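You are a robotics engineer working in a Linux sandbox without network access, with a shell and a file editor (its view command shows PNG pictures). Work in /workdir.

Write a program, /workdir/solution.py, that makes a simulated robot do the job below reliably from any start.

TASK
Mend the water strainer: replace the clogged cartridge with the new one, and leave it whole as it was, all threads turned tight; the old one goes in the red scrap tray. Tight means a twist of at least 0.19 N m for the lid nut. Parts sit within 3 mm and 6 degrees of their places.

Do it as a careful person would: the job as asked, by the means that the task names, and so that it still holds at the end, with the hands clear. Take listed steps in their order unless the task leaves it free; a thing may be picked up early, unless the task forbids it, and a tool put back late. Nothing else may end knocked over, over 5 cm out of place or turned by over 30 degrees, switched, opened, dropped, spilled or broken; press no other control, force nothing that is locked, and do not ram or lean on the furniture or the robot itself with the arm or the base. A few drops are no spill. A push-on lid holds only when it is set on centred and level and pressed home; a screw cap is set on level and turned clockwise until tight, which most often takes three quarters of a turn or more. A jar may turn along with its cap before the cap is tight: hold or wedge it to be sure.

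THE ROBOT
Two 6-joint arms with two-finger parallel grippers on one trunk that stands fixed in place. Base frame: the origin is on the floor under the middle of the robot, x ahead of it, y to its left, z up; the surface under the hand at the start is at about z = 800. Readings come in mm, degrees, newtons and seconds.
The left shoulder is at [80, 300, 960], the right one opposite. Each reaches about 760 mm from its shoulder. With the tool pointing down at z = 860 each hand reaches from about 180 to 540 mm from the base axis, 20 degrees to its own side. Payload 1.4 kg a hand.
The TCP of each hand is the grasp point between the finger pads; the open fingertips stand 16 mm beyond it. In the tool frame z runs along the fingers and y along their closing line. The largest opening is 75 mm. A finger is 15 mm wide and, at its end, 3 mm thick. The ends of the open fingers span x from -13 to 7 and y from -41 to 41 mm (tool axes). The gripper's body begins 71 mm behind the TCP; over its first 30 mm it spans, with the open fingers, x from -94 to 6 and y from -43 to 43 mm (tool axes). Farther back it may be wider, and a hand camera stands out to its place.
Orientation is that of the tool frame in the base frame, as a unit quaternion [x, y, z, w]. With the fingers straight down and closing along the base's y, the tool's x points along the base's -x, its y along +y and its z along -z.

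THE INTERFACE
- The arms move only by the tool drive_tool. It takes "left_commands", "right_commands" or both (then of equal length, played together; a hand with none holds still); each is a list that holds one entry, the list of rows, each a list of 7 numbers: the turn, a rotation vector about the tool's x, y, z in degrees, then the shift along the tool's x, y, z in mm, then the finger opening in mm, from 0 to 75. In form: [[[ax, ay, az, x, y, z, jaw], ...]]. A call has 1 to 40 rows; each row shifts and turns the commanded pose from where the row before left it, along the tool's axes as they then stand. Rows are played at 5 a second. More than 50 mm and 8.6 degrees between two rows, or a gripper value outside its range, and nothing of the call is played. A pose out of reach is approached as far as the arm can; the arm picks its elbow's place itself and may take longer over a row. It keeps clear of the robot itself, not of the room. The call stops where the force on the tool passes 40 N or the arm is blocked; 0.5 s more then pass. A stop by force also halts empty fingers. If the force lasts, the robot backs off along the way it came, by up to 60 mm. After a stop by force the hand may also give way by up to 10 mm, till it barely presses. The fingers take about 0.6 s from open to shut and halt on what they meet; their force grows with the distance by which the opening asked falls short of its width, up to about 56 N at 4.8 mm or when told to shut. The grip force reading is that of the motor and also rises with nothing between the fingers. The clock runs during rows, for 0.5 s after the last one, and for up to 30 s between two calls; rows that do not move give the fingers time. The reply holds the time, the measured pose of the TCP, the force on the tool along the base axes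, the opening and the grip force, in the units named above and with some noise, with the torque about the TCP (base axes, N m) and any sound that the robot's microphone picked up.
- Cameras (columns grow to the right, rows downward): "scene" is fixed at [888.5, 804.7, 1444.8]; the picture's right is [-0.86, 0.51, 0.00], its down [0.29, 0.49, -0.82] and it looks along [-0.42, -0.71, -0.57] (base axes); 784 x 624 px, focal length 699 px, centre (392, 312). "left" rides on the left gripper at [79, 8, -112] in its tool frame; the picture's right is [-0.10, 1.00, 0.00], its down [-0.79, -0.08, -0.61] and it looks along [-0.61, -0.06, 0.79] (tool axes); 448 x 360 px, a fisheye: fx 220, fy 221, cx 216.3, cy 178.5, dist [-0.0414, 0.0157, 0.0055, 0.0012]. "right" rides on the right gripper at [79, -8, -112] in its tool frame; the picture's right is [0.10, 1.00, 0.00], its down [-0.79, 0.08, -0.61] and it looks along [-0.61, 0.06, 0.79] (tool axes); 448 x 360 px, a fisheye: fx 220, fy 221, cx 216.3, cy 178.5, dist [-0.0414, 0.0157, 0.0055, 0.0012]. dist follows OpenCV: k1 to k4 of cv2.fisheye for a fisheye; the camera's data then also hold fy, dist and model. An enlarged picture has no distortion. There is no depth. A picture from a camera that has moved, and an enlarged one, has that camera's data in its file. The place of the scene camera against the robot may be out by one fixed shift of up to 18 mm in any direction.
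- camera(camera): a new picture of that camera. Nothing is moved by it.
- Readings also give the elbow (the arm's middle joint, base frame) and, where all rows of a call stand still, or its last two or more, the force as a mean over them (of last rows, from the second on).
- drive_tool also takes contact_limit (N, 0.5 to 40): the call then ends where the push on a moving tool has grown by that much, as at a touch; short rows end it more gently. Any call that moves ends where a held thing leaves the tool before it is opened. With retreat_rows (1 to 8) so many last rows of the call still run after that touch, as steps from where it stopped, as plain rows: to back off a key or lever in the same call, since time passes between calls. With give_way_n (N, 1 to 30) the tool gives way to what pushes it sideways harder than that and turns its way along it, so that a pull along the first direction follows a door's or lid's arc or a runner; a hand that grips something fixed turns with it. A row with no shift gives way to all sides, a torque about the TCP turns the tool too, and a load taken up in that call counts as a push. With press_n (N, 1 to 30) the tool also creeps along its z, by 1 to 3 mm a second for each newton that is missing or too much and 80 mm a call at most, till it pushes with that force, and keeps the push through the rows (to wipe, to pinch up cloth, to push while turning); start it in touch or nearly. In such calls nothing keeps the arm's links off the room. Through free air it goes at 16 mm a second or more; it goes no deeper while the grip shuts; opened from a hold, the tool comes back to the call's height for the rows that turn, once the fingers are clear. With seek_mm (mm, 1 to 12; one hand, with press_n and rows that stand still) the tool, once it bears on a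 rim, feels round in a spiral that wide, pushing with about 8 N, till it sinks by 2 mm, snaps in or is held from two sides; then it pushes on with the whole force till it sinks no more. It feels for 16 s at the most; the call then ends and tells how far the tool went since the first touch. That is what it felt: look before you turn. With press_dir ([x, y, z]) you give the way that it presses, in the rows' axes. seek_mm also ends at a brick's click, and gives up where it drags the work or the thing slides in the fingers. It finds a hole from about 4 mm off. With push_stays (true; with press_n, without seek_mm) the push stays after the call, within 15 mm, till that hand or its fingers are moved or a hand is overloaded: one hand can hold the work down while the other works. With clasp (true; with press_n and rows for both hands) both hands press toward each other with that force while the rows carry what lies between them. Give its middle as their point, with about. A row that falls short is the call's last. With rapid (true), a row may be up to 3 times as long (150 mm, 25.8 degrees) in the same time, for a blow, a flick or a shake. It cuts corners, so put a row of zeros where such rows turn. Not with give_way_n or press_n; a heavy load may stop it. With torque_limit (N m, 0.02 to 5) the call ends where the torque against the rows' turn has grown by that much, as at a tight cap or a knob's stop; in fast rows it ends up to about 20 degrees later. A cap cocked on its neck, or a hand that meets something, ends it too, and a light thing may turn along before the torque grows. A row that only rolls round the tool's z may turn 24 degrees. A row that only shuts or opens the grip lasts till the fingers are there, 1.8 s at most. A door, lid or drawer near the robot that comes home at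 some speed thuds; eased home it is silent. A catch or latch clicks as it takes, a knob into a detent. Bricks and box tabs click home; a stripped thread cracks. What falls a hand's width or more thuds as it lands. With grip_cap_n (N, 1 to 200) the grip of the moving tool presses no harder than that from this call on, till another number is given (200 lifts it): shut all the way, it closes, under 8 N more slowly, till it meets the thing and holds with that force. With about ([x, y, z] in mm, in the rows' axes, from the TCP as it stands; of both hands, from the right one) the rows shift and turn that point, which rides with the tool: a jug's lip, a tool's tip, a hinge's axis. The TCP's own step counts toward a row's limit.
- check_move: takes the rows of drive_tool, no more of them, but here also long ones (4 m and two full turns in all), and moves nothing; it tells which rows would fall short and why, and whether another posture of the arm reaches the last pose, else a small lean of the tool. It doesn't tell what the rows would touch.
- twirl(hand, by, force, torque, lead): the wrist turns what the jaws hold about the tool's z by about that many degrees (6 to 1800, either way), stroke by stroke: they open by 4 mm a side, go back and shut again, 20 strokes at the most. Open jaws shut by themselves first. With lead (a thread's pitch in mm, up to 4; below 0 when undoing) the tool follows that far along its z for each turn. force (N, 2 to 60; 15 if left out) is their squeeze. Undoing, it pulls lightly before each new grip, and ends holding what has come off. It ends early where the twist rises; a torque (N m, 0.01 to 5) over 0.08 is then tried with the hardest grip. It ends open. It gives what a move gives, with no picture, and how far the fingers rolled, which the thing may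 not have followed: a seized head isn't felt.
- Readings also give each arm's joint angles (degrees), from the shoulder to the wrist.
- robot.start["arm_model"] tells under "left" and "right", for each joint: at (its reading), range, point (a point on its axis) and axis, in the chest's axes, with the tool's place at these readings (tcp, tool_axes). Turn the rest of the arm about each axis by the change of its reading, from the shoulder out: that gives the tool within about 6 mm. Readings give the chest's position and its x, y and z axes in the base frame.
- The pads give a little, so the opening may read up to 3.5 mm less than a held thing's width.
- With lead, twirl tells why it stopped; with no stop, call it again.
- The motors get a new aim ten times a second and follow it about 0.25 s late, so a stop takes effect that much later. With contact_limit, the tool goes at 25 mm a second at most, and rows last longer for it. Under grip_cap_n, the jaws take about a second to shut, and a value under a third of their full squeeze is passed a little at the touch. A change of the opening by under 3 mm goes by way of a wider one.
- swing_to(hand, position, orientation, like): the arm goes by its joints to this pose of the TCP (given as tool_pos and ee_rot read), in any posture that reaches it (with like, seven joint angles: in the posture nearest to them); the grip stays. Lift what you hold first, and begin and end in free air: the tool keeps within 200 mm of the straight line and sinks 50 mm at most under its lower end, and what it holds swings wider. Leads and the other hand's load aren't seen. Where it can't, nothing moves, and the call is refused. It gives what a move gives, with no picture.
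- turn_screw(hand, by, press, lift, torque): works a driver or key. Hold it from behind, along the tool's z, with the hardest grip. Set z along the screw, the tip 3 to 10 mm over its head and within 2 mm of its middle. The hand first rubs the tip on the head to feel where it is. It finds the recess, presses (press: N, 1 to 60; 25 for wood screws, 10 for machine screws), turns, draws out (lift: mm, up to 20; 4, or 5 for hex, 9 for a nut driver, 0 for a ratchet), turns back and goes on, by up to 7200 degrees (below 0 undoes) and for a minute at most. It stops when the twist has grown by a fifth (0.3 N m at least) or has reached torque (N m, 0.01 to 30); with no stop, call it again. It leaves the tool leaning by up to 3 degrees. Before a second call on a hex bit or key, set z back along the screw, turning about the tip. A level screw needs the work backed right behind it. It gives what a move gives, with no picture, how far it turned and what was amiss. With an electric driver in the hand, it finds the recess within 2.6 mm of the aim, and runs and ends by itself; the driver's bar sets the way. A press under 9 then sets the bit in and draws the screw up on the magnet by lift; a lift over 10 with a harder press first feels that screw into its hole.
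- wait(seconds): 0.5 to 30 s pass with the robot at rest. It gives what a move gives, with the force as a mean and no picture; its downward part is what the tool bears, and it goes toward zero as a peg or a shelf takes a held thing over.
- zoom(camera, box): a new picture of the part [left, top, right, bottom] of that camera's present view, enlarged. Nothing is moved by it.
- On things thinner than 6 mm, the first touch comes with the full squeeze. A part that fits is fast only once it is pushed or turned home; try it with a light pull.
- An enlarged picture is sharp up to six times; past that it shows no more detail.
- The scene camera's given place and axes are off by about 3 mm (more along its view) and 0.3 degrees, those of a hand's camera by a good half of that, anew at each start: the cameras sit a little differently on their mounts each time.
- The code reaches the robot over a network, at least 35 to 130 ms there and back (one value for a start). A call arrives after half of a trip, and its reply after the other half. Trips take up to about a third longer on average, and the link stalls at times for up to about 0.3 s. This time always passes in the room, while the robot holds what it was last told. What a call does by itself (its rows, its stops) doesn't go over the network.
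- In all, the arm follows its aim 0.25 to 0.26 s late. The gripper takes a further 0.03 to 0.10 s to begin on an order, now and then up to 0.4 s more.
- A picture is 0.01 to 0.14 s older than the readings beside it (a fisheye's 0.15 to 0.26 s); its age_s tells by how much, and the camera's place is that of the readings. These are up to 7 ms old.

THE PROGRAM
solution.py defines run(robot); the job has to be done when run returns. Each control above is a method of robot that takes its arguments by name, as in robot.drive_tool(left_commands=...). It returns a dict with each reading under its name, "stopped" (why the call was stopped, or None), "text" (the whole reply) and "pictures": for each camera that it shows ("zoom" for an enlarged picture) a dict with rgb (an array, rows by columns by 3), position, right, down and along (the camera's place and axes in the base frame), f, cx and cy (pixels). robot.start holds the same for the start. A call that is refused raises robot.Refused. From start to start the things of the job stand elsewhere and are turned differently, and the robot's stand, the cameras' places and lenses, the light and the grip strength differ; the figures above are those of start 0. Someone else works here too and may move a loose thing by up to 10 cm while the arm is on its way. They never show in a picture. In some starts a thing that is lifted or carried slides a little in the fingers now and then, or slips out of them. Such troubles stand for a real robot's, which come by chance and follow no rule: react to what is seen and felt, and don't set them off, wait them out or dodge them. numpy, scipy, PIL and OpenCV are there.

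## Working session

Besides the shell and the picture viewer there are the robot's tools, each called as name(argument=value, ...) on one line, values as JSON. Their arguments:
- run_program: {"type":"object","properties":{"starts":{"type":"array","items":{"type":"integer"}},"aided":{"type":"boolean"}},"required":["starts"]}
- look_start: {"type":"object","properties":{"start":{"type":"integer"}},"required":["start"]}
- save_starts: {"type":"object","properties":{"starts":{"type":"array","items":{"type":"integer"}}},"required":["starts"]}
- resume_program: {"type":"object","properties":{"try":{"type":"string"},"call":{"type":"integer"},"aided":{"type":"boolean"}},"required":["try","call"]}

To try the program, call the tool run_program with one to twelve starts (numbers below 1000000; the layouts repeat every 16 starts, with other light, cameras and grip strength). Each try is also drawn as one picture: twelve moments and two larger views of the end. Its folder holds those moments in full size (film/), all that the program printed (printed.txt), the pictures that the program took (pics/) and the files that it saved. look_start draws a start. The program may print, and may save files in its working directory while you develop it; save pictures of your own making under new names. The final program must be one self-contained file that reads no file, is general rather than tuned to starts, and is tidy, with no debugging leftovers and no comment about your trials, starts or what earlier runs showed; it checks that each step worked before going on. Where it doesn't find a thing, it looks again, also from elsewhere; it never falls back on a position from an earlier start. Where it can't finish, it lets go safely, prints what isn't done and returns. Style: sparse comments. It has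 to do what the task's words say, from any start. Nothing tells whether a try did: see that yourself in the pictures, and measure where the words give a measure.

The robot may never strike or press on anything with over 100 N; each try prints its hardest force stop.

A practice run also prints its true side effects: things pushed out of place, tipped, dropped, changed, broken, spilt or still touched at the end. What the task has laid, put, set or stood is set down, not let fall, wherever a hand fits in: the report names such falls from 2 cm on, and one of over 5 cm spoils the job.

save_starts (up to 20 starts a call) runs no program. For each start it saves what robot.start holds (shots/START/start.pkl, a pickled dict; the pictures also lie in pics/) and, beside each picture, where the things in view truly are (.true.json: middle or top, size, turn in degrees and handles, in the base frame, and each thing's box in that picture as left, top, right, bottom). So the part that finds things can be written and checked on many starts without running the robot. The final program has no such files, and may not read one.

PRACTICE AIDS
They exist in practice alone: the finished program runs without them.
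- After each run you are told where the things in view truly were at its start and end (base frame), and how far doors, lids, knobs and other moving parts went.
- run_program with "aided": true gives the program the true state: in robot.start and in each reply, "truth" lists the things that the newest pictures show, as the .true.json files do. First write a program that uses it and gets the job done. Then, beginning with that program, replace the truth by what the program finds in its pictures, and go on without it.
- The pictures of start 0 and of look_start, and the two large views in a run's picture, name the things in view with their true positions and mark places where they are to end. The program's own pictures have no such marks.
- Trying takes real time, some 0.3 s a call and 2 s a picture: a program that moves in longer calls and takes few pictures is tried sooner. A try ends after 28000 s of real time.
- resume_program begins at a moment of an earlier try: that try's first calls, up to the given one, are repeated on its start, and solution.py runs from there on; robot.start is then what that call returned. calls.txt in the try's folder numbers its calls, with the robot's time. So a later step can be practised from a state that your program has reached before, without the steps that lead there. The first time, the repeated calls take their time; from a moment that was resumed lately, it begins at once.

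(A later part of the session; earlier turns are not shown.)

run_program(starts=[300,301,302,304,305,306,311,313], aided=true)

```text
start 300: the program ran to its end; ended at 1908 s after 1166 calls; force stops 0; side effects: none; picture: runs/030_start300/film.png
truly, at the start (base frame, mm): strainer body middle [470.0, 17.0, 830.0], turned -124.0 degrees; new cartridge middle [477.0, -264.0, 825.0], turned -174.0 degrees; strainer lid middle [470.0, 17.0, 854.0], turned -124.0 degrees; lid nut middle [501.0, 63.0, 858.0], turned -124.0 degrees; lid nut middle [438.0, -29.0, 858.0], turned -124.0 degrees; red scrap tray top [399.0, 200.0, 804.0], turned -95.0 degrees; spares board middle [334.0, -199.0, 810.0], turned -92.0 degrees; scrap tray middle [399.0, 200.0, 815.0], turned -95.0 degrees; left shutter lamp middle [552.0, -423.0, 885.0], turned -90.0 degrees; x-ray lamp middle [514.0, -500.0, 885.0], turned -90.0 degrees; tool head middle [555.0, -204.0, 825.0], turned 147.0 degrees; right shutter lamp middle [499.0, -576.0, 885.0], turned -90.0 degrees; left mirror knob middle [640.0, -437.0, 1039.0], turned to 0.0 degrees (shut -150.0, open 150.0); white sample pin middle [540.0, 234.0, 831.0], turned -90.0 degrees; red sample pin middle [560.0, 219.0, 831.0], turned -90.0 degrees; yellow sample pin middle [548.0, 257.0, 831.0], turned -90.0 degrees
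truly, at the end (base frame, mm): strainer body middle [470.0, 17.0, 830.0], turned -124.0 degrees; new cartridge middle [296.0, -46.0, 825.0], turned 44.0 degrees; strainer lid middle [359.0, 63.0, 812.0], turned -144.0 degrees; lid nut middle [309.0, 114.0, 808.0], turned -151.0 degrees; lid nut middle [385.0, -413.0, 808.0], turned -9.0 degrees; clogged cartridge middle [396.0, 190.0, 829.0], turned -138.0 degrees; red scrap tray top [399.0, 200.0, 804.0], turned -95.0 degrees; spares board middle [334.0, -199.0, 810.0], turned -92.0 degrees; strainer leaflet middle [351.0, 498.0, 933.0], turned -94.0 degrees; scrap tray middle [399.0, 200.0, 815.0], turned -95.0 degrees; left shutter lamp middle [552.0, -423.0, 885.0], turned -90.0 degrees; x-ray lamp middle [514.0, -500.0, 885.0], turned -90.0 degrees; right shutter lamp middle [499.0, -576.0, 885.0], turned -90.0 degrees; white sample pin middle [540.0, 234.0, 831.0], turned -90.0 degrees; yellow sample pin middle [548.0, 257.0, 831.0], turned -90.0 degrees; tool head middle [555.0, -204.0, 825.0], turned 147.0 degrees
truly, parts that move: left mirror knob turns from -150 (shut) to 150 (open) degrees: 0 at the start, 0 to 0 on the way, 0 at the end; right shutter button slides from 0 (shut) to 3 (open) mm: -0 at the start, -0 to -0 on the way, -0 at the end; left shutter button slides from 0 (shut) to 3 (open) mm: -0 at the start, -0 to -0 on the way, -0 at the end; scan button slides from 0 (shut) to 3 (open) mm: -0 at the start, -0 to -0 on the way, -0 at the end; x-ray off button slides from 0 (shut) to 3 (open) mm: -0 at the start, -0 to -0 on the way, -0 at the end
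The strainer is mended.

start 301: the program ran to its end; ended at 1105 s after 679 calls; force stops 0; side effects: none; picture: runs/030_start301/film.png
truly, at the start (base frame, mm): strainer body middle [472.0, 77.0, 830.0], turned -120.0 degrees; new cartridge middle [392.0, -111.0, 831.0], turned -97.0 degrees; strainer lid middle [472.0, 77.0, 854.0], turned -120.0 degrees; lid nut middle [500.0, 126.0, 858.0], turned -120.0 degrees; lid nut middle [444.0, 29.0, 858.0], turned -120.0 degrees; red scrap tray top [369.0, 265.0, 804.0], turned -104.0 degrees; spares board middle [340.0, -165.0, 810.0], turned -97.0 degrees; left shutter lamp middle [552.0, -373.0, 885.0], turned -90.0 degrees; x-ray lamp middle [514.0, -450.0, 885.0], turned -90.0 degrees; tool head middle [555.0, -154.0, 825.0], turned 147.0 degrees; right shutter lamp middle [499.0, -526.0, 885.0], turned -90.0 degrees; scrap tray middle [369.0, 265.0, 815.0], turned -104.0 degrees; left mirror knob middle [640.0, -387.0, 1039.0], turned to 0.0 degrees (shut -150.0, open 150.0); white sample pin middle [540.0, 284.0, 831.0], turned -90.0 degrees; red sample pin middle [560.0, 269.0, 831.0], turned -90.0 degrees; yellow sample pin middle [548.0, 307.0, 831.0], turned -90.0 degrees
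truly, at the end (base frame, mm): strainer body middle [472.0, 77.0, 830.0], turned -120.0 degrees; new cartridge middle [284.0, 32.0, 825.0], turned -180.0 degrees; strainer lid middle [379.0, 113.0, 812.0], turned -120.0 degrees; lid nut middle [303.0, 176.0, 808.0], turned -143.0 degrees; lid nut middle [293.0, -46.0, 813.0], turned -116.0 degrees; clogged cartridge middle [362.0, 259.0, 829.0], turned -69.0 degrees; red scrap tray top [370.0, 269.0, 804.0], turned -103.0 degrees; scrap tray middle [370.0, 269.0, 815.0], turned -103.0 degrees; spares board middle [340.0, -165.0, 810.0], turned -97.0 degrees; x-ray lamp middle [514.0, -450.0, 885.0], turned -90.0 degrees; left shutter lamp middle [552.0, -373.0, 885.0], turned -90.0 degrees; strainer leaflet middle [344.0, 570.0, 933.0], turned -91.0 degrees; right shutter lamp middle [499.0, -526.0, 885.0], turned -90.0 degrees; white sample pin middle [540.0, 284.0, 831.0], turned -90.0 degrees; yellow sample pin middle [548.0, 307.0, 831.0], turned -90.0 degrees; red sample pin middle [560.0, 269.0, 831.0], turned -90.0 degrees
truly, parts that move: left mirror knob turns from -150 (shut) to 150 (open) degrees: 0 at the start, 0 to 0 on the way, 0 at the end; right shutter button slides from 0 (shut) to 3 (open) mm: -0 at the start, -0 to -0 on the way, -0 at the end; scan button slides from 0 (shut) to 3 (open) mm: -0 at the start, -0 to -0 on the way, -0 at the end; left shutter button slides from 0 (shut) to 3 (open) mm: -0 at the start, -0 to -0 on the way, -0 at the end; voltage dial turns from 0 (shut) to 270 (open) degrees: 270 at the start, 270 to 270 on the way, 270 at the end; x-ray off button slides from 0 (shut) to 3 (open) mm: -0 at the start, -0 to -0 on the way, -0 at the end
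The strainer is mended.

start 302: the program ran to its end; ended at 2688 s after 1368 calls; force stops 0; side effects: none; picture: runs/030_start302/film.png
truly, at the start (base frame, mm): strainer body middle [375.0, 6.0, 830.0], turned -107.0 degrees; new cartridge middle [464.0, 20.0, 825.0], turned 3.0 degrees; strainer lid middle [375.0, 6.0, 854.0], turned -107.0 degrees; lid nut middle [392.0, 60.0, 858.0], turned -107.0 degrees; lid nut middle [359.0, -47.0, 858.0], turned -107.0 degrees; red scrap tray top [341.0, 218.0, 804.0], turned -91.0 degrees; spares board middle [383.0, -274.0, 810.0], turned -103.0 degrees; left shutter lamp middle [552.0, -423.0, 885.0], turned -90.0 degrees; tool head middle [555.0, -204.0, 825.0], turned 147.0 degrees; scrap tray middle [341.0, 218.0, 815.0], turned -91.0 degrees; x-ray lamp middle [514.0, -500.0, 885.0], turned -90.0 degrees; right shutter lamp middle [499.0, -576.0, 885.0], turned -90.0 degrees; left mirror knob middle [640.0, -437.0, 1039.0], turned to 0.0 degrees (shut -150.0, open 150.0); white sample pin middle [540.0, 234.0, 831.0], turned -90.0 degrees; yellow sample pin middle [548.0, 257.0, 831.0], turned -90.0 degrees; red sample pin middle [560.0, 219.0, 831.0], turned -90.0 degrees
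truly, at the end (base frame, mm): strainer body middle [375.0, 6.0, 830.0], turned -107.0 degrees; new cartridge middle [264.0, -48.0, 825.0], turned -9.0 degrees; strainer lid middle [295.0, 73.0, 812.0], turned -107.0 degrees; lid nut middle [435.0, 158.0, 808.0], turned -111.0 degrees; lid nut middle [424.0, -26.0, 808.0], turned -175.0 degrees; clogged cartridge middle [338.0, 206.0, 829.0], turned -61.0 degrees; red scrap tray top [341.0, 218.0, 804.0], turned -91.0 degrees; spares board middle [383.0, -274.0, 810.0], turned -103.0 degrees; scrap tray middle [341.0, 218.0, 815.0], turned -91.0 degrees; strainer leaflet middle [371.0, 513.0, 933.0], turned -91.0 degrees; left shutter lamp middle [552.0, -423.0, 885.0], turned -90.0 degrees; x-ray lamp middle [514.0, -500.0, 885.0], turned -90.0 degrees; right shutter lamp middle [499.0, -576.0, 885.0], turned -90.0 degrees; white sample pin middle [540.0, 234.0, 831.0], turned -90.0 degrees; yellow sample pin middle [548.0, 257.0, 831.0], turned -90.0 degrees; green sample pin middle [570.0, 329.0, 831.0], turned -90.0 degrees
truly, parts that move: left mirror knob turns from -150 (shut) to 150 (open) degrees: 0 at the start, 0 to 0 on the way, 0 at the end; right shutter button slides from 0 (shut) to 3 (open) mm: -0 at the start, -0 to -0 on the way, -0 at the end; scan button slides from 0 (shut) to 3 (open) mm: -0 at the start, -0 to -0 on the way, -0 at the end; left shutter button slides from 0 (shut) to 3 (open) mm: -0 at the start, -0 to -0 on the way, -0 at the end; voltage dial turns from 0 (shut) to 270 (open) degrees: 270 at the start, 270 to 270 on the way, 270 at the end; cold stream switch turns from 0 (shut) to 90 (open) degrees: 90 at the start, 90 to 90 on the way, 90 at the end
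The strainer is mended.

start 304: the program ran to its end; ended at 822 s after 524 calls; force stops 1, the hardest at 40 N; side effects: none; picture: runs/030_start304/film.png
truly, at the start (base frame, mm): strainer body middle [378.0, -104.0, 830.0], turned -77.0 degrees; new cartridge middle [478.0, -89.0, 825.0], turned 152.0 degrees; strainer lid middle [378.0, -104.0, 854.0], turned -77.0 degrees; lid nut middle [365.0, -50.0, 858.0], turned -77.0 degrees; lid nut middle [391.0, -159.0, 858.0], turned -77.0 degrees; red scrap tray top [418.0, 113.0, 804.0], turned -89.0 degrees; strainer leaflet middle [383.0, 401.0, 933.0], turned -92.0 degrees; scrap tray middle [418.0, 113.0, 815.0], turned -89.0 degrees; spares board middle [395.0, -372.0, 810.0], turned -101.0 degrees; green sample pin middle [570.0, 229.0, 831.0], turned -90.0 degrees; yellow sample pin middle [548.0, 157.0, 831.0], turned -90.0 degrees; silver sample puck middle [570.0, 250.0, 812.0], turned -90.0 degrees; white sample pin middle [540.0, 133.0, 831.0], turned -90.0 degrees; tool head middle [555.0, -304.0, 825.0], turned 147.0 degrees; yellow sample pin middle [590.0, 243.0, 831.0], turned -90.0 degrees; green sample pin middle [572.0, 157.0, 831.0], turned -90.0 degrees
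truly, at the end (base frame, mm): strainer body middle [378.0, -104.0, 830.0], turned -77.0 degrees; new cartridge middle [273.0, -43.0, 825.0], turned 167.0 degrees; strainer lid middle [279.0, -172.0, 812.0], turned -97.0 degrees; lid nut middle [319.0, 41.0, 808.0], turned -82.0 degrees; lid nut middle [318.0, -275.0, 814.0], turned 20.0 degrees; clogged cartridge middle [417.0, 103.0, 829.0], turned -57.0 degrees; red scrap tray top [418.0, 113.0, 804.0], turned -89.0 degrees; strainer leaflet middle [383.0, 401.0, 933.0], turned -92.0 degrees; spares board middle [395.0, -373.0, 810.0], turned -101.0 degrees; scrap tray middle [418.0, 113.0, 815.0], turned -89.0 degrees; tool head middle [555.0, -304.0, 825.0], turned 147.0 degrees; left shutter lamp middle [552.0, -523.0, 885.0], turned -90.0 degrees; green sample pin middle [570.0, 229.0, 831.0], turned -90.0 degrees; yellow sample pin middle [548.0, 157.0, 831.0], turned -90.0 degrees; white sample pin middle [540.0, 133.0, 831.0], turned -90.0 degrees; silver sample puck middle [570.0, 250.0, 812.0], turned -90.0 degrees
truly, parts that move: table top drawer slides from 0 (shut) to 340 (open) mm: 0 at the start, 0 to 0 on the way, 0 at the end; right shutter button slides from 0 (shut) to 3 (open) mm: -0 at the start, -0 to -0 on the way, -0 at the end; left shutter button slides from 0 (shut) to 3 (open) mm: -0 at the start, -0 to -0 on the way, -0 at the end; scan button slides from 0 (shut) to 3 (open) mm: -0 at the start, -0 to -0 on the way, -0 at the end
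The strainer is mended.

start 305: the program ran to its end; ended at 1089 s after 634 calls; force stops 0; side effects: none; picture: runs/030_start305/film.png
truly, at the start (base frame, mm): strainer body middle [436.0, -58.0, 830.0], turned -61.0 degrees; new cartridge middle [543.0, -93.0, 825.0], turned 14.0 degrees; strainer lid middle [436.0, -58.0, 854.0], turned -61.0 degrees; lid nut middle [409.0, -9.0, 858.0], turned -61.0 degrees; lid nut middle [463.0, -107.0, 858.0], turned -61.0 degrees; strainer leaflet middle [465.0, 450.0, 933.0], turned -85.0 degrees; scrap tray middle [511.0, 146.0, 815.0], turned -94.0 degrees; spares board middle [463.0, -309.0, 810.0], turned -94.0 degrees; red sample puck middle [660.0, 190.0, 812.0], turned -90.0 degrees; table top drawer middle [486.0, 425.0, 646.0], slid to 0.0 (shut 0.0, open 340.0)
truly, at the end (base frame, mm): strainer body middle [436.0, -58.0, 830.0], turned -61.0 degrees; new cartridge middle [375.0, -446.0, 825.0], turned 58.0 degrees; strainer lid middle [398.0, -576.0, 812.0], turned -81.0 degrees; lid nut middle [345.0, 69.0, 808.0], turned -67.0 degrees; lid nut middle [345.0, -232.0, 808.0], turned 91.0 degrees; clogged cartridge middle [508.0, 139.0, 829.0], turned -43.0 degrees; red scrap tray top [511.0, 146.0, 804.0], turned -94.0 degrees; strainer leaflet middle [465.0, 450.0, 933.0], turned -85.0 degrees; spares board middle [463.0, -309.0, 810.0], turned -94.0 degrees; scrap tray middle [511.0, 146.0, 815.0], turned -94.0 degrees; x-ray lamp middle [614.0, -550.0, 885.0], turned -90.0 degrees; left shutter lamp middle [652.0, -473.0, 885.0], turned -90.0 degrees
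truly, parts that move: table top drawer slides from 0 (shut) to 340 (open) mm: 0 at the start, 0 to 0 on the way, 0 at the end; right shutter button slides from 0 (shut) to 3 (open) mm: -0 at the start, -0 to -0 on the way, -0 at the end; scan button slides from 0 (shut) to 3 (open) mm: -0 at the start, -0 to -0 on the way, -0 at the end; cold stream switch turns from 0 (shut) to 90 (open) degrees: 90 at the start, 90 to 90 on the way, 90 at the end; voltage dial turns from 0 (shut) to 270 (open) degrees: 270 at the start, 270 to 270 on the way, 270 at the end; left shutter button slides from 0 (shut) to 3 (open) mm: -0 at the start, -0 to -0 on the way, -0 at the end; x-ray off button slides from 0 (shut) to 3 (open) mm: -0 at the start, -0 to -0 on the way, -0 at the end; x-ray start button slides from 0 (shut) to 3 (open) mm: -0 at the start, -0 to -0 on the way, -0 at the end
The strainer is mended.

start 306: the program ran to its end; ended at 1475 s after 1008 calls; force stops 0; side effects: none; picture: runs/030_start306/film.png
truly, at the start (base frame, mm): strainer body middle [441.0, -23.0, 830.0], turned -125.0 degrees; new cartridge middle [297.0, 33.0, 825.0], turned 166.0 degrees; strainer lid middle [441.0, -23.0, 854.0], turned -125.0 degrees; lid nut middle [474.0, 23.0, 858.0], turned -125.0 degrees; lid nut middle [409.0, -68.0, 858.0], turned -125.0 degrees; red scrap tray top [405.0, 155.0, 804.0], turned -90.0 degrees; scrap tray middle [405.0, 155.0, 815.0], turned -90.0 degrees; spares board middle [366.0, -258.0, 810.0], turned -73.0 degrees; white sample pin middle [540.0, 183.0, 831.0], turned -90.0 degrees; yellow sample pin middle [548.0, 207.0, 831.0], turned -90.0 degrees; red sample pin middle [560.0, 169.0, 831.0], turned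 -90.0 degrees; red sample puck middle [560.0, 190.0, 812.0], turned -90.0 degrees; strainer leaflet middle [365.0, 448.0, 933.0], turned -92.0 degrees; tool head middle [555.0, -254.0, 825.0], turned 147.0 degrees; green sample pin middle [572.0, 207.0, 831.0], turned -90.0 degrees; blue sample pin middle [580.0, 183.0, 831.0], turned -90.0 degrees
truly, at the end (base frame, mm): strainer body middle [441.0, -23.0, 830.0], turned -125.0 degrees; new cartridge middle [318.0, 58.0, 825.0], turned 9.0 degrees; strainer lid middle [329.0, -6.0, 812.0], turned -131.0 degrees; lid nut middle [294.0, 135.0, 808.0], turned -143.0 degrees; clogged cartridge middle [411.0, 148.0, 829.0], turned 146.0 degrees; red scrap tray top [407.0, 160.0, 804.0], turned -90.0 degrees; spares board middle [366.0, -258.0, 810.0], turned -73.0 degrees; strainer leaflet middle [372.0, 452.0, 933.0], turned -91.0 degrees; scrap tray middle [407.0, 160.0, 815.0], turned -90.0 degrees; left shutter lamp middle [552.0, -473.0, 885.0], turned -90.0 degrees; x-ray lamp middle [513.0, -550.0, 885.0], turned -90.0 degrees; white sample pin middle [540.0, 183.0, 831.0], turned -90.0 degrees; yellow sample pin middle [548.0, 207.0, 831.0], turned -90.0 degrees; tool head middle [555.0, -254.0, 825.0], turned 147.0 degrees; green sample pin middle [570.0, 279.0, 831.0], turned -90.0 degrees; silver sample puck middle [570.0, 300.0, 812.0], turned -90.0 degrees
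truly, parts that move: right shutter button slides from 0 (shut) to 3 (open) mm: -0 at the start, -0 to -0 on the way, -0 at the end; left shutter button slides from 0 (shut) to 3 (open) mm: -0 at the start, -0 to -0 on the way, -0 at the end; scan button slides from 0 (shut) to 3 (open) mm: -0 at the start, -0 to -0 on the way, -0 at the end; left mirror knob turns from -150 (shut) to 150 (open) degrees: 0 at the start, 0 to 0 on the way, 0 at the end; table top drawer slides from 0 (shut) to 340 (open) mm: 0 at the start, 0 to 0 on the way, 0 at the end; x-ray off button slides from 0 (shut) to 3 (open) mm: -0 at the start, -0 to -0 on the way, -0 at the end
The strainer is mended.

start 311: the program ran to its end; ended at 1153 s after 820 calls; force stops 0; side effects: strainer lid on the floor; picture: runs/030_start311/film.png
truly, at the start (base frame, mm): strainer body middle [432.0, 11.0, 830.0], turned -70.0 degrees; new cartridge middle [456.0, -204.0, 831.0], turned -73.0 degrees; strainer lid middle [432.0, 11.0, 854.0], turned -70.0 degrees; lid nut middle [413.0, 64.0, 858.0], turned -70.0 degrees; lid nut middle [451.0, -41.0, 858.0], turned -70.0 degrees; red scrap tray top [409.0, 205.0, 804.0], turned -92.0 degrees; scrap tray middle [409.0, 205.0, 815.0], turned -92.0 degrees; spares board middle [430.0, -274.0, 810.0], turned -73.0 degrees; white sample pin middle [590.0, 234.0, 831.0], turned -90.0 degrees; yellow sample pin middle [598.0, 257.0, 831.0], turned -90.0 degrees; red sample pin middle [610.0, 219.0, 831.0], turned -90.0 degrees; left shutter lamp middle [602.0, -423.0, 885.0], turned -90.0 degrees; red sample puck middle [610.0, 240.0, 812.0], turned -90.0 degrees; green sample pin middle [622.0, 257.0, 831.0], turned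 -90.0 degrees; tool head middle [605.0, -204.0, 825.0], turned 147.0 degrees; blue sample pin middle [630.0, 234.0, 831.0], turned -90.0 degrees
truly, at the end (base frame, mm): strainer body middle [432.0, 11.0, 830.0], turned -70.0 degrees; new cartridge middle [406.0, -129.0, 825.0], turned -125.0 degrees; strainer lid middle [311.0, 149.0, 12.0], turned -100.0 degrees; lid nut middle [309.0, 95.0, 808.0], turned -93.0 degrees; lid nut middle [389.0, -42.0, 808.0], turned -34.0 degrees; clogged cartridge middle [433.0, 12.0, 833.0], turned -70.0 degrees; red scrap tray top [411.0, 206.0, 804.0], turned -91.0 degrees; spares board middle [430.0, -274.0, 810.0], turned -73.0 degrees; scrap tray middle [411.0, 206.0, 815.0], turned -91.0 degrees; strainer leaflet middle [418.0, 500.0, 933.0], turned -91.0 degrees; x-ray lamp middle [564.0, -500.0, 885.0], turned -90.0 degrees; left shutter lamp middle [602.0, -423.0, 885.0], turned -90.0 degrees; right shutter lamp middle [549.0, -576.0, 885.0], turned -90.0 degrees; tool head middle [605.0, -204.0, 825.0], turned 147.0 degrees
truly, parts that move: right shutter button slides from 0 (shut) to 3 (open) mm: -0 at the start, -0 to -0 on the way, -0 at the end; left shutter button slides from 0 (shut) to 3 (open) mm: -0 at the start, -0 to -0 on the way, -0 at the end; scan button slides from 0 (shut) to 3 (open) mm: -0 at the start, -0 to -0 on the way, -0 at the end; x-ray off button slides from 0 (shut) to 3 (open) mm: -0 at the start, -0 to -0 on the way, -0 at the end; voltage dial turns from 0 (shut) to 270 (open) degrees: 270 at the start, 270 to 270 on the way, 270 at the end; left mirror knob turns from -150 (shut) to 150 (open) degrees: 0 at the start, 0 to 0 on the way, 0 at the end
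Stopped: the lid is not to be seen. Not done: take off the lid, drop the lid, scrap.

start 313: the program ran to its end; ended at 729 s after 438 calls; force stops 0; side effects: none; picture: runs/030_start313/film.png
truly, at the start (base frame, mm): strainer body middle [361.0, 25.0, 830.0], turned -29.0 degrees; new cartridge middle [480.0, -139.0, 825.0], turned 15.0 degrees; strainer lid middle [361.0, 25.0, 854.0], turned -29.0 degrees; lid nut middle [312.0, 53.0, 858.0], turned -29.0 degrees; lid nut middle [410.0, -2.0, 858.0], turned -29.0 degrees; red scrap tray top [411.0, 198.0, 804.0], turned -88.0 degrees; spares board middle [328.0, -168.0, 810.0], turned -90.0 degrees; left shutter lamp middle [552.0, -423.0, 885.0], turned -90.0 degrees; tool head middle [555.0, -204.0, 825.0], turned 147.0 degrees; x-ray lamp middle [514.0, -500.0, 885.0], turned -90.0 degrees; scrap tray middle [411.0, 198.0, 815.0], turned -88.0 degrees; right shutter lamp middle [499.0, -576.0, 885.0], turned -90.0 degrees; left mirror knob middle [640.0, -437.0, 1039.0], turned to 0.0 degrees (shut -150.0, open 150.0); scan button middle [688.0, -100.0, 863.0], slid to -0.0 (shut 0.0, open 3.0); white sample pin middle [540.0, 234.0, 831.0], turned -90.0 degrees; red sample pin middle [560.0, 219.0, 831.0], turned -90.0 degrees
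truly, at the end (base frame, mm): strainer body middle [361.0, 25.0, 830.0], turned -29.0 degrees; new cartridge middle [268.0, -25.0, 825.0], turned 12.0 degrees; strainer lid middle [356.0, -345.0, 812.0], turned -29.0 degrees; lid nut middle [451.0, -297.0, 808.0], turned -101.0 degrees; lid nut middle [325.0, -9.0, 813.0], turned -72.0 degrees; clogged cartridge middle [411.0, 188.0, 829.0], turned 16.0 degrees; red scrap tray top [411.0, 198.0, 804.0], turned -88.0 degrees; strainer leaflet middle [358.0, 495.0, 933.0], turned -88.0 degrees; spares board middle [328.0, -168.0, 810.0], turned -90.0 degrees; scrap tray middle [411.0, 198.0, 815.0], turned -88.0 degrees; x-ray lamp middle [514.0, -500.0, 885.0], turned -90.0 degrees; left shutter lamp middle [552.0, -423.0, 885.0], turned -90.0 degrees; right shutter lamp middle [499.0, -576.0, 885.0], turned -90.0 degrees; white sample pin middle [540.0, 234.0, 831.0], turned -90.0 degrees; yellow sample pin middle [548.0, 257.0, 831.0], turned -90.0 degrees; red sample pin middle [560.0, 219.0, 831.0], turned -90.0 degrees
truly, parts that move: left mirror knob turns from -150 (shut) to 150 (open) degrees: 0 at the start, 0 to 0 on the way, 0 at the end; scan button slides from 0 (shut) to 3 (open) mm: -0 at the start, -0 to -0 on the way, -0 at the end; right shutter button slides from 0 (shut) to 3 (open) mm: -0 at the start, -0 to -0 on the way, -0 at the end; left shutter button slides from 0 (shut) to 3 (open) mm: -0 at the start, -0 to -0 on the way, -0 at the end; voltage dial turns from 0 (shut) to 270 (open) degrees: 270 at the start, 270 to 270 on the way, 270 at the end; cold stream switch turns from 0 (shut) to 90 (open) degrees: 90 at the start, 90 to 90 on the way, 90 at the end; x-ray off button slides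 from 0 (shut) to 3 (open) mm: -0 at the start, -0 to -0 on the way, -0 at the end
The strainer is mended.
```

```bash
cd /workdir; ls runs | tail -15; for d in runs/030*; do echo "== $d"; grep "TROUBLE\|LOST\|RESTORED\|FAILED\|STOP" $d/out.txt | cut -c1-170 | head -30; done
```

```text
029_start204
029_start205
029_start206
029_start207
029_start208
029_start209
029_start210
030_start300
030_start301
030_start302
030_start304
030_start305
030_start306
030_start311
030_start313
== runs/030_start300
[94|167] TROUBLE Trouble('let fall') let_fall:1886 < drop:1889 < g:1878 < both:1892
[94|167] LOST a nut [298.4 -43.2 877. ] lid nut [317, -49, 808] y-105 t0 | lid nut [501, 63, 858] y-124 t0 | lid nut [317, -49, 808] y-105 t0
[114|196] RESTORED a nut 0 45 s lid nut [501, 63, 858] y-124 t0 | lid nut [320, -58, 808] y-121 t0
[127|213] TROUBLE Trouble('let fall') let_fall:1886 < drop:1889 < g:1878 < both:1892
[127|213] LOST a nut [300.2 -47.3 878.1] lid nut [365, 6, 808] y53 t180 | lid nut [501, 63, 858] y-124 t0 | lid nut [365, 6, 808] y53 t180
[270|446] TROUBLE Trouble('a nut cannot be stood up') fetch:1434 < both:1892
[422|699] TROUBLE Trouble('a nut cannot be stood up') fetch:1434 < both:1892
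[577|950] TROUBLE Trouble('a nut cannot be stood up') fetch:1434 < both:1892
[724|1184] TROUBLE Trouble('a nut cannot be stood up') fetch:1434 < both:1892
[865|1409] TROUBLE Trouble('a nut cannot be stood up') fetch:1434 < both:1892
[865|1409] FAILED a nut 180 1214 s lid nut [501, 63, 858] y-124 t0 | lid nut [385, -413, 808] y-9 t180
[878|1432] TROUBLE Trouble('let fall') let_fall:1886 < drop:1889 < g:1878 < both:1892
[878|1432] LOST the new cartridge [289.4 103.  872.6] artridge [306, 119, 816] y-175 t90 | lid nut [501, 63, 858] y-124 t0 | lid nut [385, -413, 808] y-9 t180
[992|1636] RESTORED the new cartridge 0 221 s artridge [296, -46, 825] y44 t0
[1101|1825] TROUBLE Trouble('let fall') let_fall:1886 < drop:1889 < g:1878 < both:1892
[1101|1825] LOST the lid [373.5  48.5 885.4] iner lid [373, 62, 812] y-123 t0 | lid nut [385, -413, 808] y-9 t180 | lid nut [309, 114, 808] y-151 t0 | lid nut [385, -413,
[1123|1851] RESTORED the lid 0 45 s iner lid [359, 63, 812] y-144 t0
[1141|1875] TROUBLE Trouble('let fall') let_fall:1886 < drop_old:1900 < g:1878 < scrap:1902
[1141|1875] LOST the old cartridge [267.  135.3 856.3] artridge [296, -46, 825] y44 t0 | artridge [273, 131, 825] y-167 t0 | lid nut [309, 114, 808] y-151 t0 | lid nut [3
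== runs/030_start301
[100|170] TROUBLE Trouble('let fall') let_fall:1886 < drop:1889 < g:1878 < both:1892
[100|170] LOST a nut [341.6  -6.5 878.4] lid nut [293, -46, 813] y-116 t90 | lid nut [500, 126, 858] y-120 t0 | lid nut [293, -46, 813] y-116 t90
[171|294] TROUBLE Trouble('the fingers do not get round the part') settle_on:1332 < pick:1410 < fetch:1429 < both:1892
[226|379] TROUBLE Trouble('the fingers do not get round the part') settle_on:1332 < pick:1410 < fetch:1429 < both:1892
[283|465] TROUBLE Trouble('the fingers do not get round the part') settle_on:1332 < pick:1410 < fetch:1429 < both:1892
[340|554] TROUBLE Trouble('the fingers do not get round the part') settle_on:1332 < pick:1410 < fetch:1429 < both:1892
[386|618] TROUBLE Trouble('the fingers do not get round the part') settle_on:1332 < pick:1410 < fetch:1429 < both:1892
[386|618] FAILED a nut 90 464 s lid nut [500, 126, 858] y-120 t0 | lid nut [293, -46, 813] y-116 t90
[406|648] TROUBLE Trouble('let fall') let_fall:1886 < drop:1889 < g:1878 < both:1892
[406|648] LOST the new cartridge [318.  159.6 882.3] artridge [374, 137, 816] y-117 t90 | lid nut [500, 126, 858] y-120 t0 | lid nut [293, -46, 813] y-116 t90
[521|858] RESTORED the new cartridge 0 233 s artridge [284, 32, 825] y-180 t0
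[617|1029] TROUBLE Trouble('let fall') let_fall:1886 < drop:1889 < g:1878 < both:1892
[617|1029] LOST the lid [388.4 117.  878.9] iner lid [386, 125, 812] y-92 t0 | lid nut [293, -46, 813] y-116 t90 | lid nut [303, 176, 808] y-143 t0 | lid nut [293, -46, 8
[639|1053] RESTORED the lid 0 40 s iner lid [379, 113, 812] y-120 t0
[654|1073] TROUBLE Trouble('let fall') let_fall:1886 < drop_old:1900 < g:1878 < scrap:1902
[654|1073] LOST the old cartridge [308.8 101.4 854.8] artridge [284, 32, 825] y-180 t0 | artridge [316, 103, 825] y-119 t0 | lid nut [303, 176, 808] y-143 t0 | lid nut [2
== runs/030_start302
[91|162] TROUBLE Trouble('let fall') let_fall:1886 < drop:1889 < g:1878 < both:1892
[91|162] LOST a nut [422.3 -83.  873.6] lid nut [424, -26, 808] y-175 t180 | lid nut [392, 60, 858] y-107 t0 | lid nut [424, -26, 808] y-175 t180
[279|548] TROUBLE Trouble('a nut is not where it was') pick:1407 < fetch:1429 < both:1892
[512|1059] TROUBLE Trouble('a nut is not where it was') pick:1407 < fetch:1429 < both:1892
[733|1499] TROUBLE Trouble('a nut is not where it was') pick:1407 < fetch:1429 < both:1892
[954|1940] TROUBLE Trouble('a nut is not where it was') pick:1407 < fetch:1429 < both:1892
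[1171|2366] TROUBLE Trouble('a nut is not where it was') pick:1407 < fetch:1429 < both:1892
[1171|2366] FAILED a nut 180 2220 s lid nut [392, 60, 858] y-107 t0 | lid nut [424, -26, 808] y-175 t180
[1193|2412] TROUBLE Trouble('let fall') let_fall:1886 < drop:1889 < g:1878 < both:1892
[1193|2412] LOST the new cartridge [256.4 -71.2 882.9] artridge [270, -75, 825] y-24 t0 | lid nut [392, 60, 858] y-107 t0 | lid nut [424, -26, 808] y-175 t180
[1216|2443] RESTORED the new cartridge 0 58 s artridge [264, -48, 825] y-9 t0
[1307|2609] TROUBLE Trouble('let fall') let_fall:1886 < drop:1889 < g:1878 < both:1892
[1307|2609] LOST the lid [287.8  62.  883.8] iner lid [295, 77, 812] y-93 t0 | lid nut [424, -26, 808] y-175 t180 | lid nut [435, 158, 808] y-111 t0 | lid nut [424, -26, 
[1327|2633] RESTORED the lid 0 40 s iner lid [295, 73, 812] y-107 t0
[1342|2655] TROUBLE Trouble('let fall') let_fall:1886 < drop_old:1900 < g:1878 < scrap:1902
[1342|2655] LOST the old cartridge [469.2 190.7 851.9] artridge [264, -48, 825] y-9 t0 | artridge [489, 202, 825] y-66 t0 | lid nut [435, 158, 808] y-111 t0 | lid nut [42
== runs/030_start304
[89|163] TROUBLE Trouble('let fall') let_fall:1886 < drop:1889 < g:1878 < both:1892
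[89|163] LOST a nut [ 296.4 -279.5  881.1] lid nut [318, -275, 814] y24 t131 | lid nut [365, -50, 858] y-77 t0 | lid nut [318, -275, 814] y24 t131
[143|251] TROUBLE Trouble('the fingers do not get round the part') settle_on:1332 < pick:1410 < fetch:1429 < both:1892
[181|305] TROUBLE Trouble('the fingers do not get round the part') settle_on:1332 < pick:1410 < fetch:1429 < both:1892
[204|340] STOP stopped in row 4 (right hand): the force on the tool passed its limit at 40 N (the readings are from after the stop); the commanded pose is now the measure
[204|340] TROUBLE Trouble('a move was stopped') play:694 < drive:708 < move:720 < settle_on:1326 < pick:1410 < fetch:1429 < both:1892
[241|390] TROUBLE Trouble('the fingers do not get round the part') settle_on:1332 < pick:1410 < fetch:1429 < both:1892
[281|445] TROUBLE Trouble('the fingers do not get round the part') settle_on:1332 < pick:1410 < fetch:1429 < both:1892
[281|445] FAILED a nut 45 300 s lid nut [365, -50, 858] y-77 t0 | lid nut [318, -275, 814] y20 t136
[303|475] TROUBLE Trouble('let fall') let_fall:1886 < drop:1889 < g:1878 < both:1892
[303|475] LOST the new cartridge [296.9 -28.8 882.4] artridge [260, -55, 816] y126 t90 | lid nut [365, -50, 858] y-77 t0 | lid nut [318, -275, 814] y20 t136
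[363|569] RESTORED the new cartridge 0 118 s artridge [273, -43, 825] y167 t0
[454|730] TROUBLE Trouble('let fall') let_fall:1886 < drop:1889 < g:1878 < both:1892
[454|730] LOST the lid [ 288.5 -167.7  884.6] iner lid [282, -170, 812] y-97 t0 | lid nut [318, -275, 814] y20 t136 | lid nut [319, 41, 808] y-82 t0 | lid nut [318, -275,
[474|754] RESTORED the lid 0 41 s iner lid [279, -172, 812] y-97 t0
[499|788] TROUBLE Trouble('let fall') let_fall:1886 < drop_old:1900 < g:1878 < scrap:1902
[499|788] LOST the old cartridge [275.5  68.8 843.3] artridge [273, -43, 825] y167 t0 | artridge [275, 67, 825] y-90 t0 | lid nut [319, 41, 808] y-82 t0 | lid nut [318, -
== runs/030_start305
[98|169] TROUBLE Trouble('let fall') let_fall:1886 < drop:1889 < g:1878 < both:1892
[98|169] LOST a nut [341.5  81.5 872.1] lid nut [350, 79, 808] y-45 t0 | lid nut [409, -9, 858] y-61 t0 | lid nut [350, 79, 808] y-45 t0
[124|206] RESTORED a nut 0 54 s lid nut [409, -9, 858] y-61 t0 | lid nut [351, 74, 808] y-45 t0
[135|222] TROUBLE Trouble('let fall') let_fall:1886 < drop:1889 < g:1878 < both:1892
[135|222] LOST a nut [341.6  80.5 873.8] lid nut [336, 28, 808] y48 t180 | lid nut [409, -9, 858] y-61 t0 | lid nut [336, 28, 808] y48 t180
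[208|356] RESTORED a nut 0 150 s lid nut [409, -9, 858] y-61 t0 | lid nut [352, 74, 808] y-135 t0
[221|373] TROUBLE Trouble('let fall') let_fall:1886 < drop:1889 < g:1878 < both:1892
[221|373] LOST a nut [340.   80.5 874.4] lid nut [355, 128, 808] y163 t180 | lid nut [409, -9, 858] y-61 t0 | lid nut [355, 128, 808] y163 t180
[256|438] TROUBLE Trouble('a nut is not where it was') look:1386 < settle_on:1312 < pick:1410 < fetch:1429 < both:1892
[268|461] TROUBLE Trouble('a nut is not where it was') look:1386 < settle_on:1312 < pick:1410 < fetch:1429 < both:1892
[347|598] RESTORED a nut 0 242 s lid nut [409, -9, 858] y-61 t0 | lid nut [345, -232, 808] y91 t0
[372|636] TROUBLE Trouble('let fall') let_fall:1886 < drop:1889 < g:1878 < both:1892
[372|636] LOST the new cartridge [351.5  82.5 885.4] artridge [393, 101, 816] y-70 t90 | lid nut [409, -9, 858] y-61 t0 | lid nut [345, -232, 808] y91 t0
[463|806] RESTORED the new cartridge 0 207 s artridge [375, -446, 825] y58 t0
[558|980] TROUBLE Trouble('let fall') let_fall:1886 < drop:1889 < g:1878 < both:1892
[558|980] LOST the lid [ 366.  -119.8  876.7] iner lid [376, -121, 812] y-71 t0 | lid nut [345, -232, 808] y91 t0 | lid nut [345, 69, 808] y-67 t0 | lid nut [345, -232, 8
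[582|1012] RESTORED the lid 0 53 s iner lid [398, -576, 812] y-81 t0
[609|1053] TROUBLE Trouble('let fall') let_fall:1886 < drop_old:1900 < g:1878 < scrap:1902
[609|1053] LOST the old cartridge [350.7 -84.9 856. ] artridge [375, -446, 825] y58 t0 | artridge [367, -88, 825] y-57 t0 | lid nut [345, 69, 808] y-67 t0 | lid nut [345,
== runs/030_start306
[96|167] TROUBLE Trouble('let fall') let_fall:1886 < drop:1889 < g:1878 < both:1892
[96|167] LOST a nut [370.3  31.9 872.3] lid nut [374, 27, 808] y-120 t0 | lid nut [474, 23, 858] y-125 t0 | lid nut [374, 27, 808] y-120 t0
[117|197] RESTORED a nut 0 47 s lid nut [474, 23, 858] y-125 t0 | lid nut [372, 24, 808] y-121 t0
[130|214] TROUBLE Trouble('let fall') let_fall:1886 < drop:1889 < g:1878 < both:1892
[130|214] LOST a nut [371.6  32.8 875.2] lid nut [311, -13, 810] y141 t45 | lid nut [474, 23, 858] y-125 t0 | lid nut [311, -13, 810] y141 t45
[175|296] RESTORED a nut 0 100 s lid nut [474, 23, 858] y-125 t0 | lid nut [370, 24, 808] y68 t0
[186|312] TROUBLE Trouble('let fall') let_fall:1886 < drop:1889 < g:1878 < both:1892
[186|312] LOST a nut [368.8  29.9 874.6] lid nut [400, 63, 808] y-151 t180 | lid nut [474, 23, 858] y-125 t0 | lid nut [400, 63, 808] y-151 t180
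[281|476] RESTORED a nut 0 179 s lid nut [474, 23, 858] y-125 t0 | lid nut [371, 24, 808] y84 t0
[292|490] TROUBLE Trouble('let fall') let_fall:1886 < drop:1889 < g:1878 < both:1892
[292|490] LOST the new cartridge [275.4  99.8 873. ] artridge [256, 217, 816] y113 t90 | lid nut [474, 23, 858] y-125 t0 | lid nut [371, 24, 808] y84 t0
[415|712] RESTORED the new cartridge 0 236 s artridge [318, 58, 825] y9 t0
[497|869] STOP stopped in row 9 (right hand): the held thing left the tool; the commanded pose is now the measured one t: 869.3
[497|869] TROUBLE Trouble('a move was stopped') play:694 < drive:708 < move:720 < travel:1036 < park:1529 < take_off_lid:1746
[497|869] LOST the lid [291.9 -60.7 885.9] iner lid [329, -6, 812] y-131 t180 | lid nut [358, 32, 808] y85 t0 | lid nut [294, 135, 808] y-143 t0 | lid nut [358, 32, 808] 
[574|953] TROUBLE Trouble('the lid is not where it was') pick:1407 < fetch:1429 < drop:1889 < g:1878 < both:1892
[649|1042] TROUBLE Trouble('the lid is not where it was') pick:1407 < fetch:1429 < both:1892
[724|1128] TROUBLE Trouble('the lid is not where it was') pick:1407 < fetch:1429 < both:1892
[799|1214] TROUBLE Trouble('the lid is not where it was') pick:1407 < fetch:1429 < both:1892
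[880|1304] TROUBLE Trouble('the lid is not where it was') pick:1407 < fetch:1429 < both:1892
[955|1393] TROUBLE Trouble('the lid is not where it was') pick:1407 < fetch:1429 < both:1892
[955|1393] FAILED the lid 0 522 s iner lid [329, -6, 812] y-131 t180
[979|1430] TROUBLE Trouble('let fall') let_fall:1886 < drop_old:1900 < g:1878 < scrap:1902
[979|1430] LOST the old cartridge [ 288.7 -133.5  856.6] artridge [318, 58, 825] y9 t0 | artridge [295, -141, 825] y-160 t0 | lid nut [294, 135, 808] y-143 t0 | lid nut [
== runs/030_start311
[108|179] TROUBLE Trouble('let fall') let_fall:1886 < drop:1889 < g:1878 < both:1892
[108|179] LOST a nut [ 395.8 -124.4  877.3] lid nut [389, -42, 808] y-34 t0 | lid nut [413, 64, 858] y-70 t0 | lid nut [389, -42, 808] y-34 t0
[164|266] TROUBLE Trouble('the fingers do not get round the part') settle_on:1332 < pick:1410 < fetch:1429 < both:1892
[174|282] TROUBLE Trouble('the fingers do not get round the part') settle_on:1332 < pick:1410 < fetch:1429 < both:1892
[208|328] TROUBLE Trouble('the fingers do not get round the part') settle_on:1332 < pick:1410 < fetch:1429 < both:1892
[218|344] TROUBLE Trouble('the fingers do not get round the part') settle_on:1332 < pick:1410 < fetch:1429 < both:1892
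[251|387] TROUBLE Trouble('the fingers do not get round the part') settle_on:1332 < pick:1410 < fetch:1429 < both:1892
[251|387] FAILED a nut 0 223 s lid nut [413, 64, 858] y-70 t0 | lid nut [389, -42, 808] y-34 t0
[271|416] TROUBLE Trouble('let fall') let_fall:1886 < drop:1889 < g:1878 < both:1892
[271|416] LOST the new cartridge [308.8  98.1 875. ] artridge [349, 111, 816] y-59 t90 | lid nut [413, 64, 858] y-70 t0 | lid nut [389, -42, 808] y-34 t0
[363|573] RESTORED the new cartridge 0 180 s artridge [406, -129, 825] y-125 t0
[509|776] TROUBLE Trouble('the lid is not to be seen') find:1230 < take_off_lid:1747
[560|840] TROUBLE Trouble('the lid is not to be seen') find:1230 < take_off_lid:1747
[611|900] TROUBLE Trouble('the lid is not to be seen') find:1230 < take_off_lid:1747
[663|962] TROUBLE Trouble('the lid is not to be seen') find:1230 < take_off_lid:1747
[715|1024] TROUBLE Trouble('the lid is not to be seen') find:1230 < take_off_lid:1747
[768|1085] TROUBLE Trouble('the lid is not to be seen') find:1230 < take_off_lid:1747
[818|1147] TROUBLE Trouble('the lid is not to be seen') find:1230 < take_off_lid:1747
== runs/030_start313
[90|168] TROUBLE Trouble('let fall') let_fall:1886 < drop:1889 < g:1878 < both:1892
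[90|168] LOST a nut [279.2 -22.6 878.2] lid nut [325, -9, 813] y-72 t90 | lid nut [312, 53, 858] y-29 t0 | lid nut [325, -9, 813] y-72 t90
[108|205] TROUBLE Trouble('the fingers do not get round the part') settle_on:1332 < pick:1410 < fetch:1429 < both:1892
[118|220] TROUBLE Trouble('the fingers do not get round the part') settle_on:1332 < pick:1410 < fetch:1429 < both:1892
[128|236] TROUBLE Trouble('the fingers do not get round the part') settle_on:1332 < pick:1410 < fetch:1429 < both:1892
[138|251] TROUBLE Trouble('the fingers do not get round the part') settle_on:1332 < pick:1410 < fetch:1429 < both:1892
[148|267] TROUBLE Trouble('the fingers do not get round the part') settle_on:1332 < pick:1410 < fetch:1429 < both:1892
[148|267] FAILED a nut 90 116 s lid nut [312, 53, 858] y-29 t0 | lid nut [325, -9, 813] y-72 t90
[166|297] TROUBLE Trouble('let fall') let_fall:1886 < drop:1889 < g:1878 < both:1892
[166|297] LOST the new cartridge [283.6 -11.7 879.7] artridge [256, -38, 816] y-49 t90 | lid nut [312, 53, 858] y-29 t0 | lid nut [325, -9, 813] y-72 t90
[276|458] RESTORED the new cartridge 0 185 s artridge [268, -25, 825] y12 t0
[369|635] TROUBLE Trouble('let fall') let_fall:1886 < drop:1889 < g:1878 < both:1892
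[369|635] LOST the lid [ 359.6 -351.9  881.3] iner lid [362, -352, 812] y-121 t0 | lid nut [325, -9, 813] y-72 t90 | lid nut [451, -297, 808] y-101 t0 | lid nut [325, -9,
[391|666] RESTORED the lid 0 49 s iner lid [356, -345, 812] y-29 t0
[411|695] TROUBLE Trouble('let fall') let_fall:1886 < drop_old:1900 < g:1878 < scrap:1902
[411|695] LOST the old cartridge [462.9  73.1 847.7] artridge [268, -25, 825] y12 t0 | artridge [481, 67, 825] y-5 t0 | lid nut [451, -297, 808] y-101 t0 | lid nut [325, 
```

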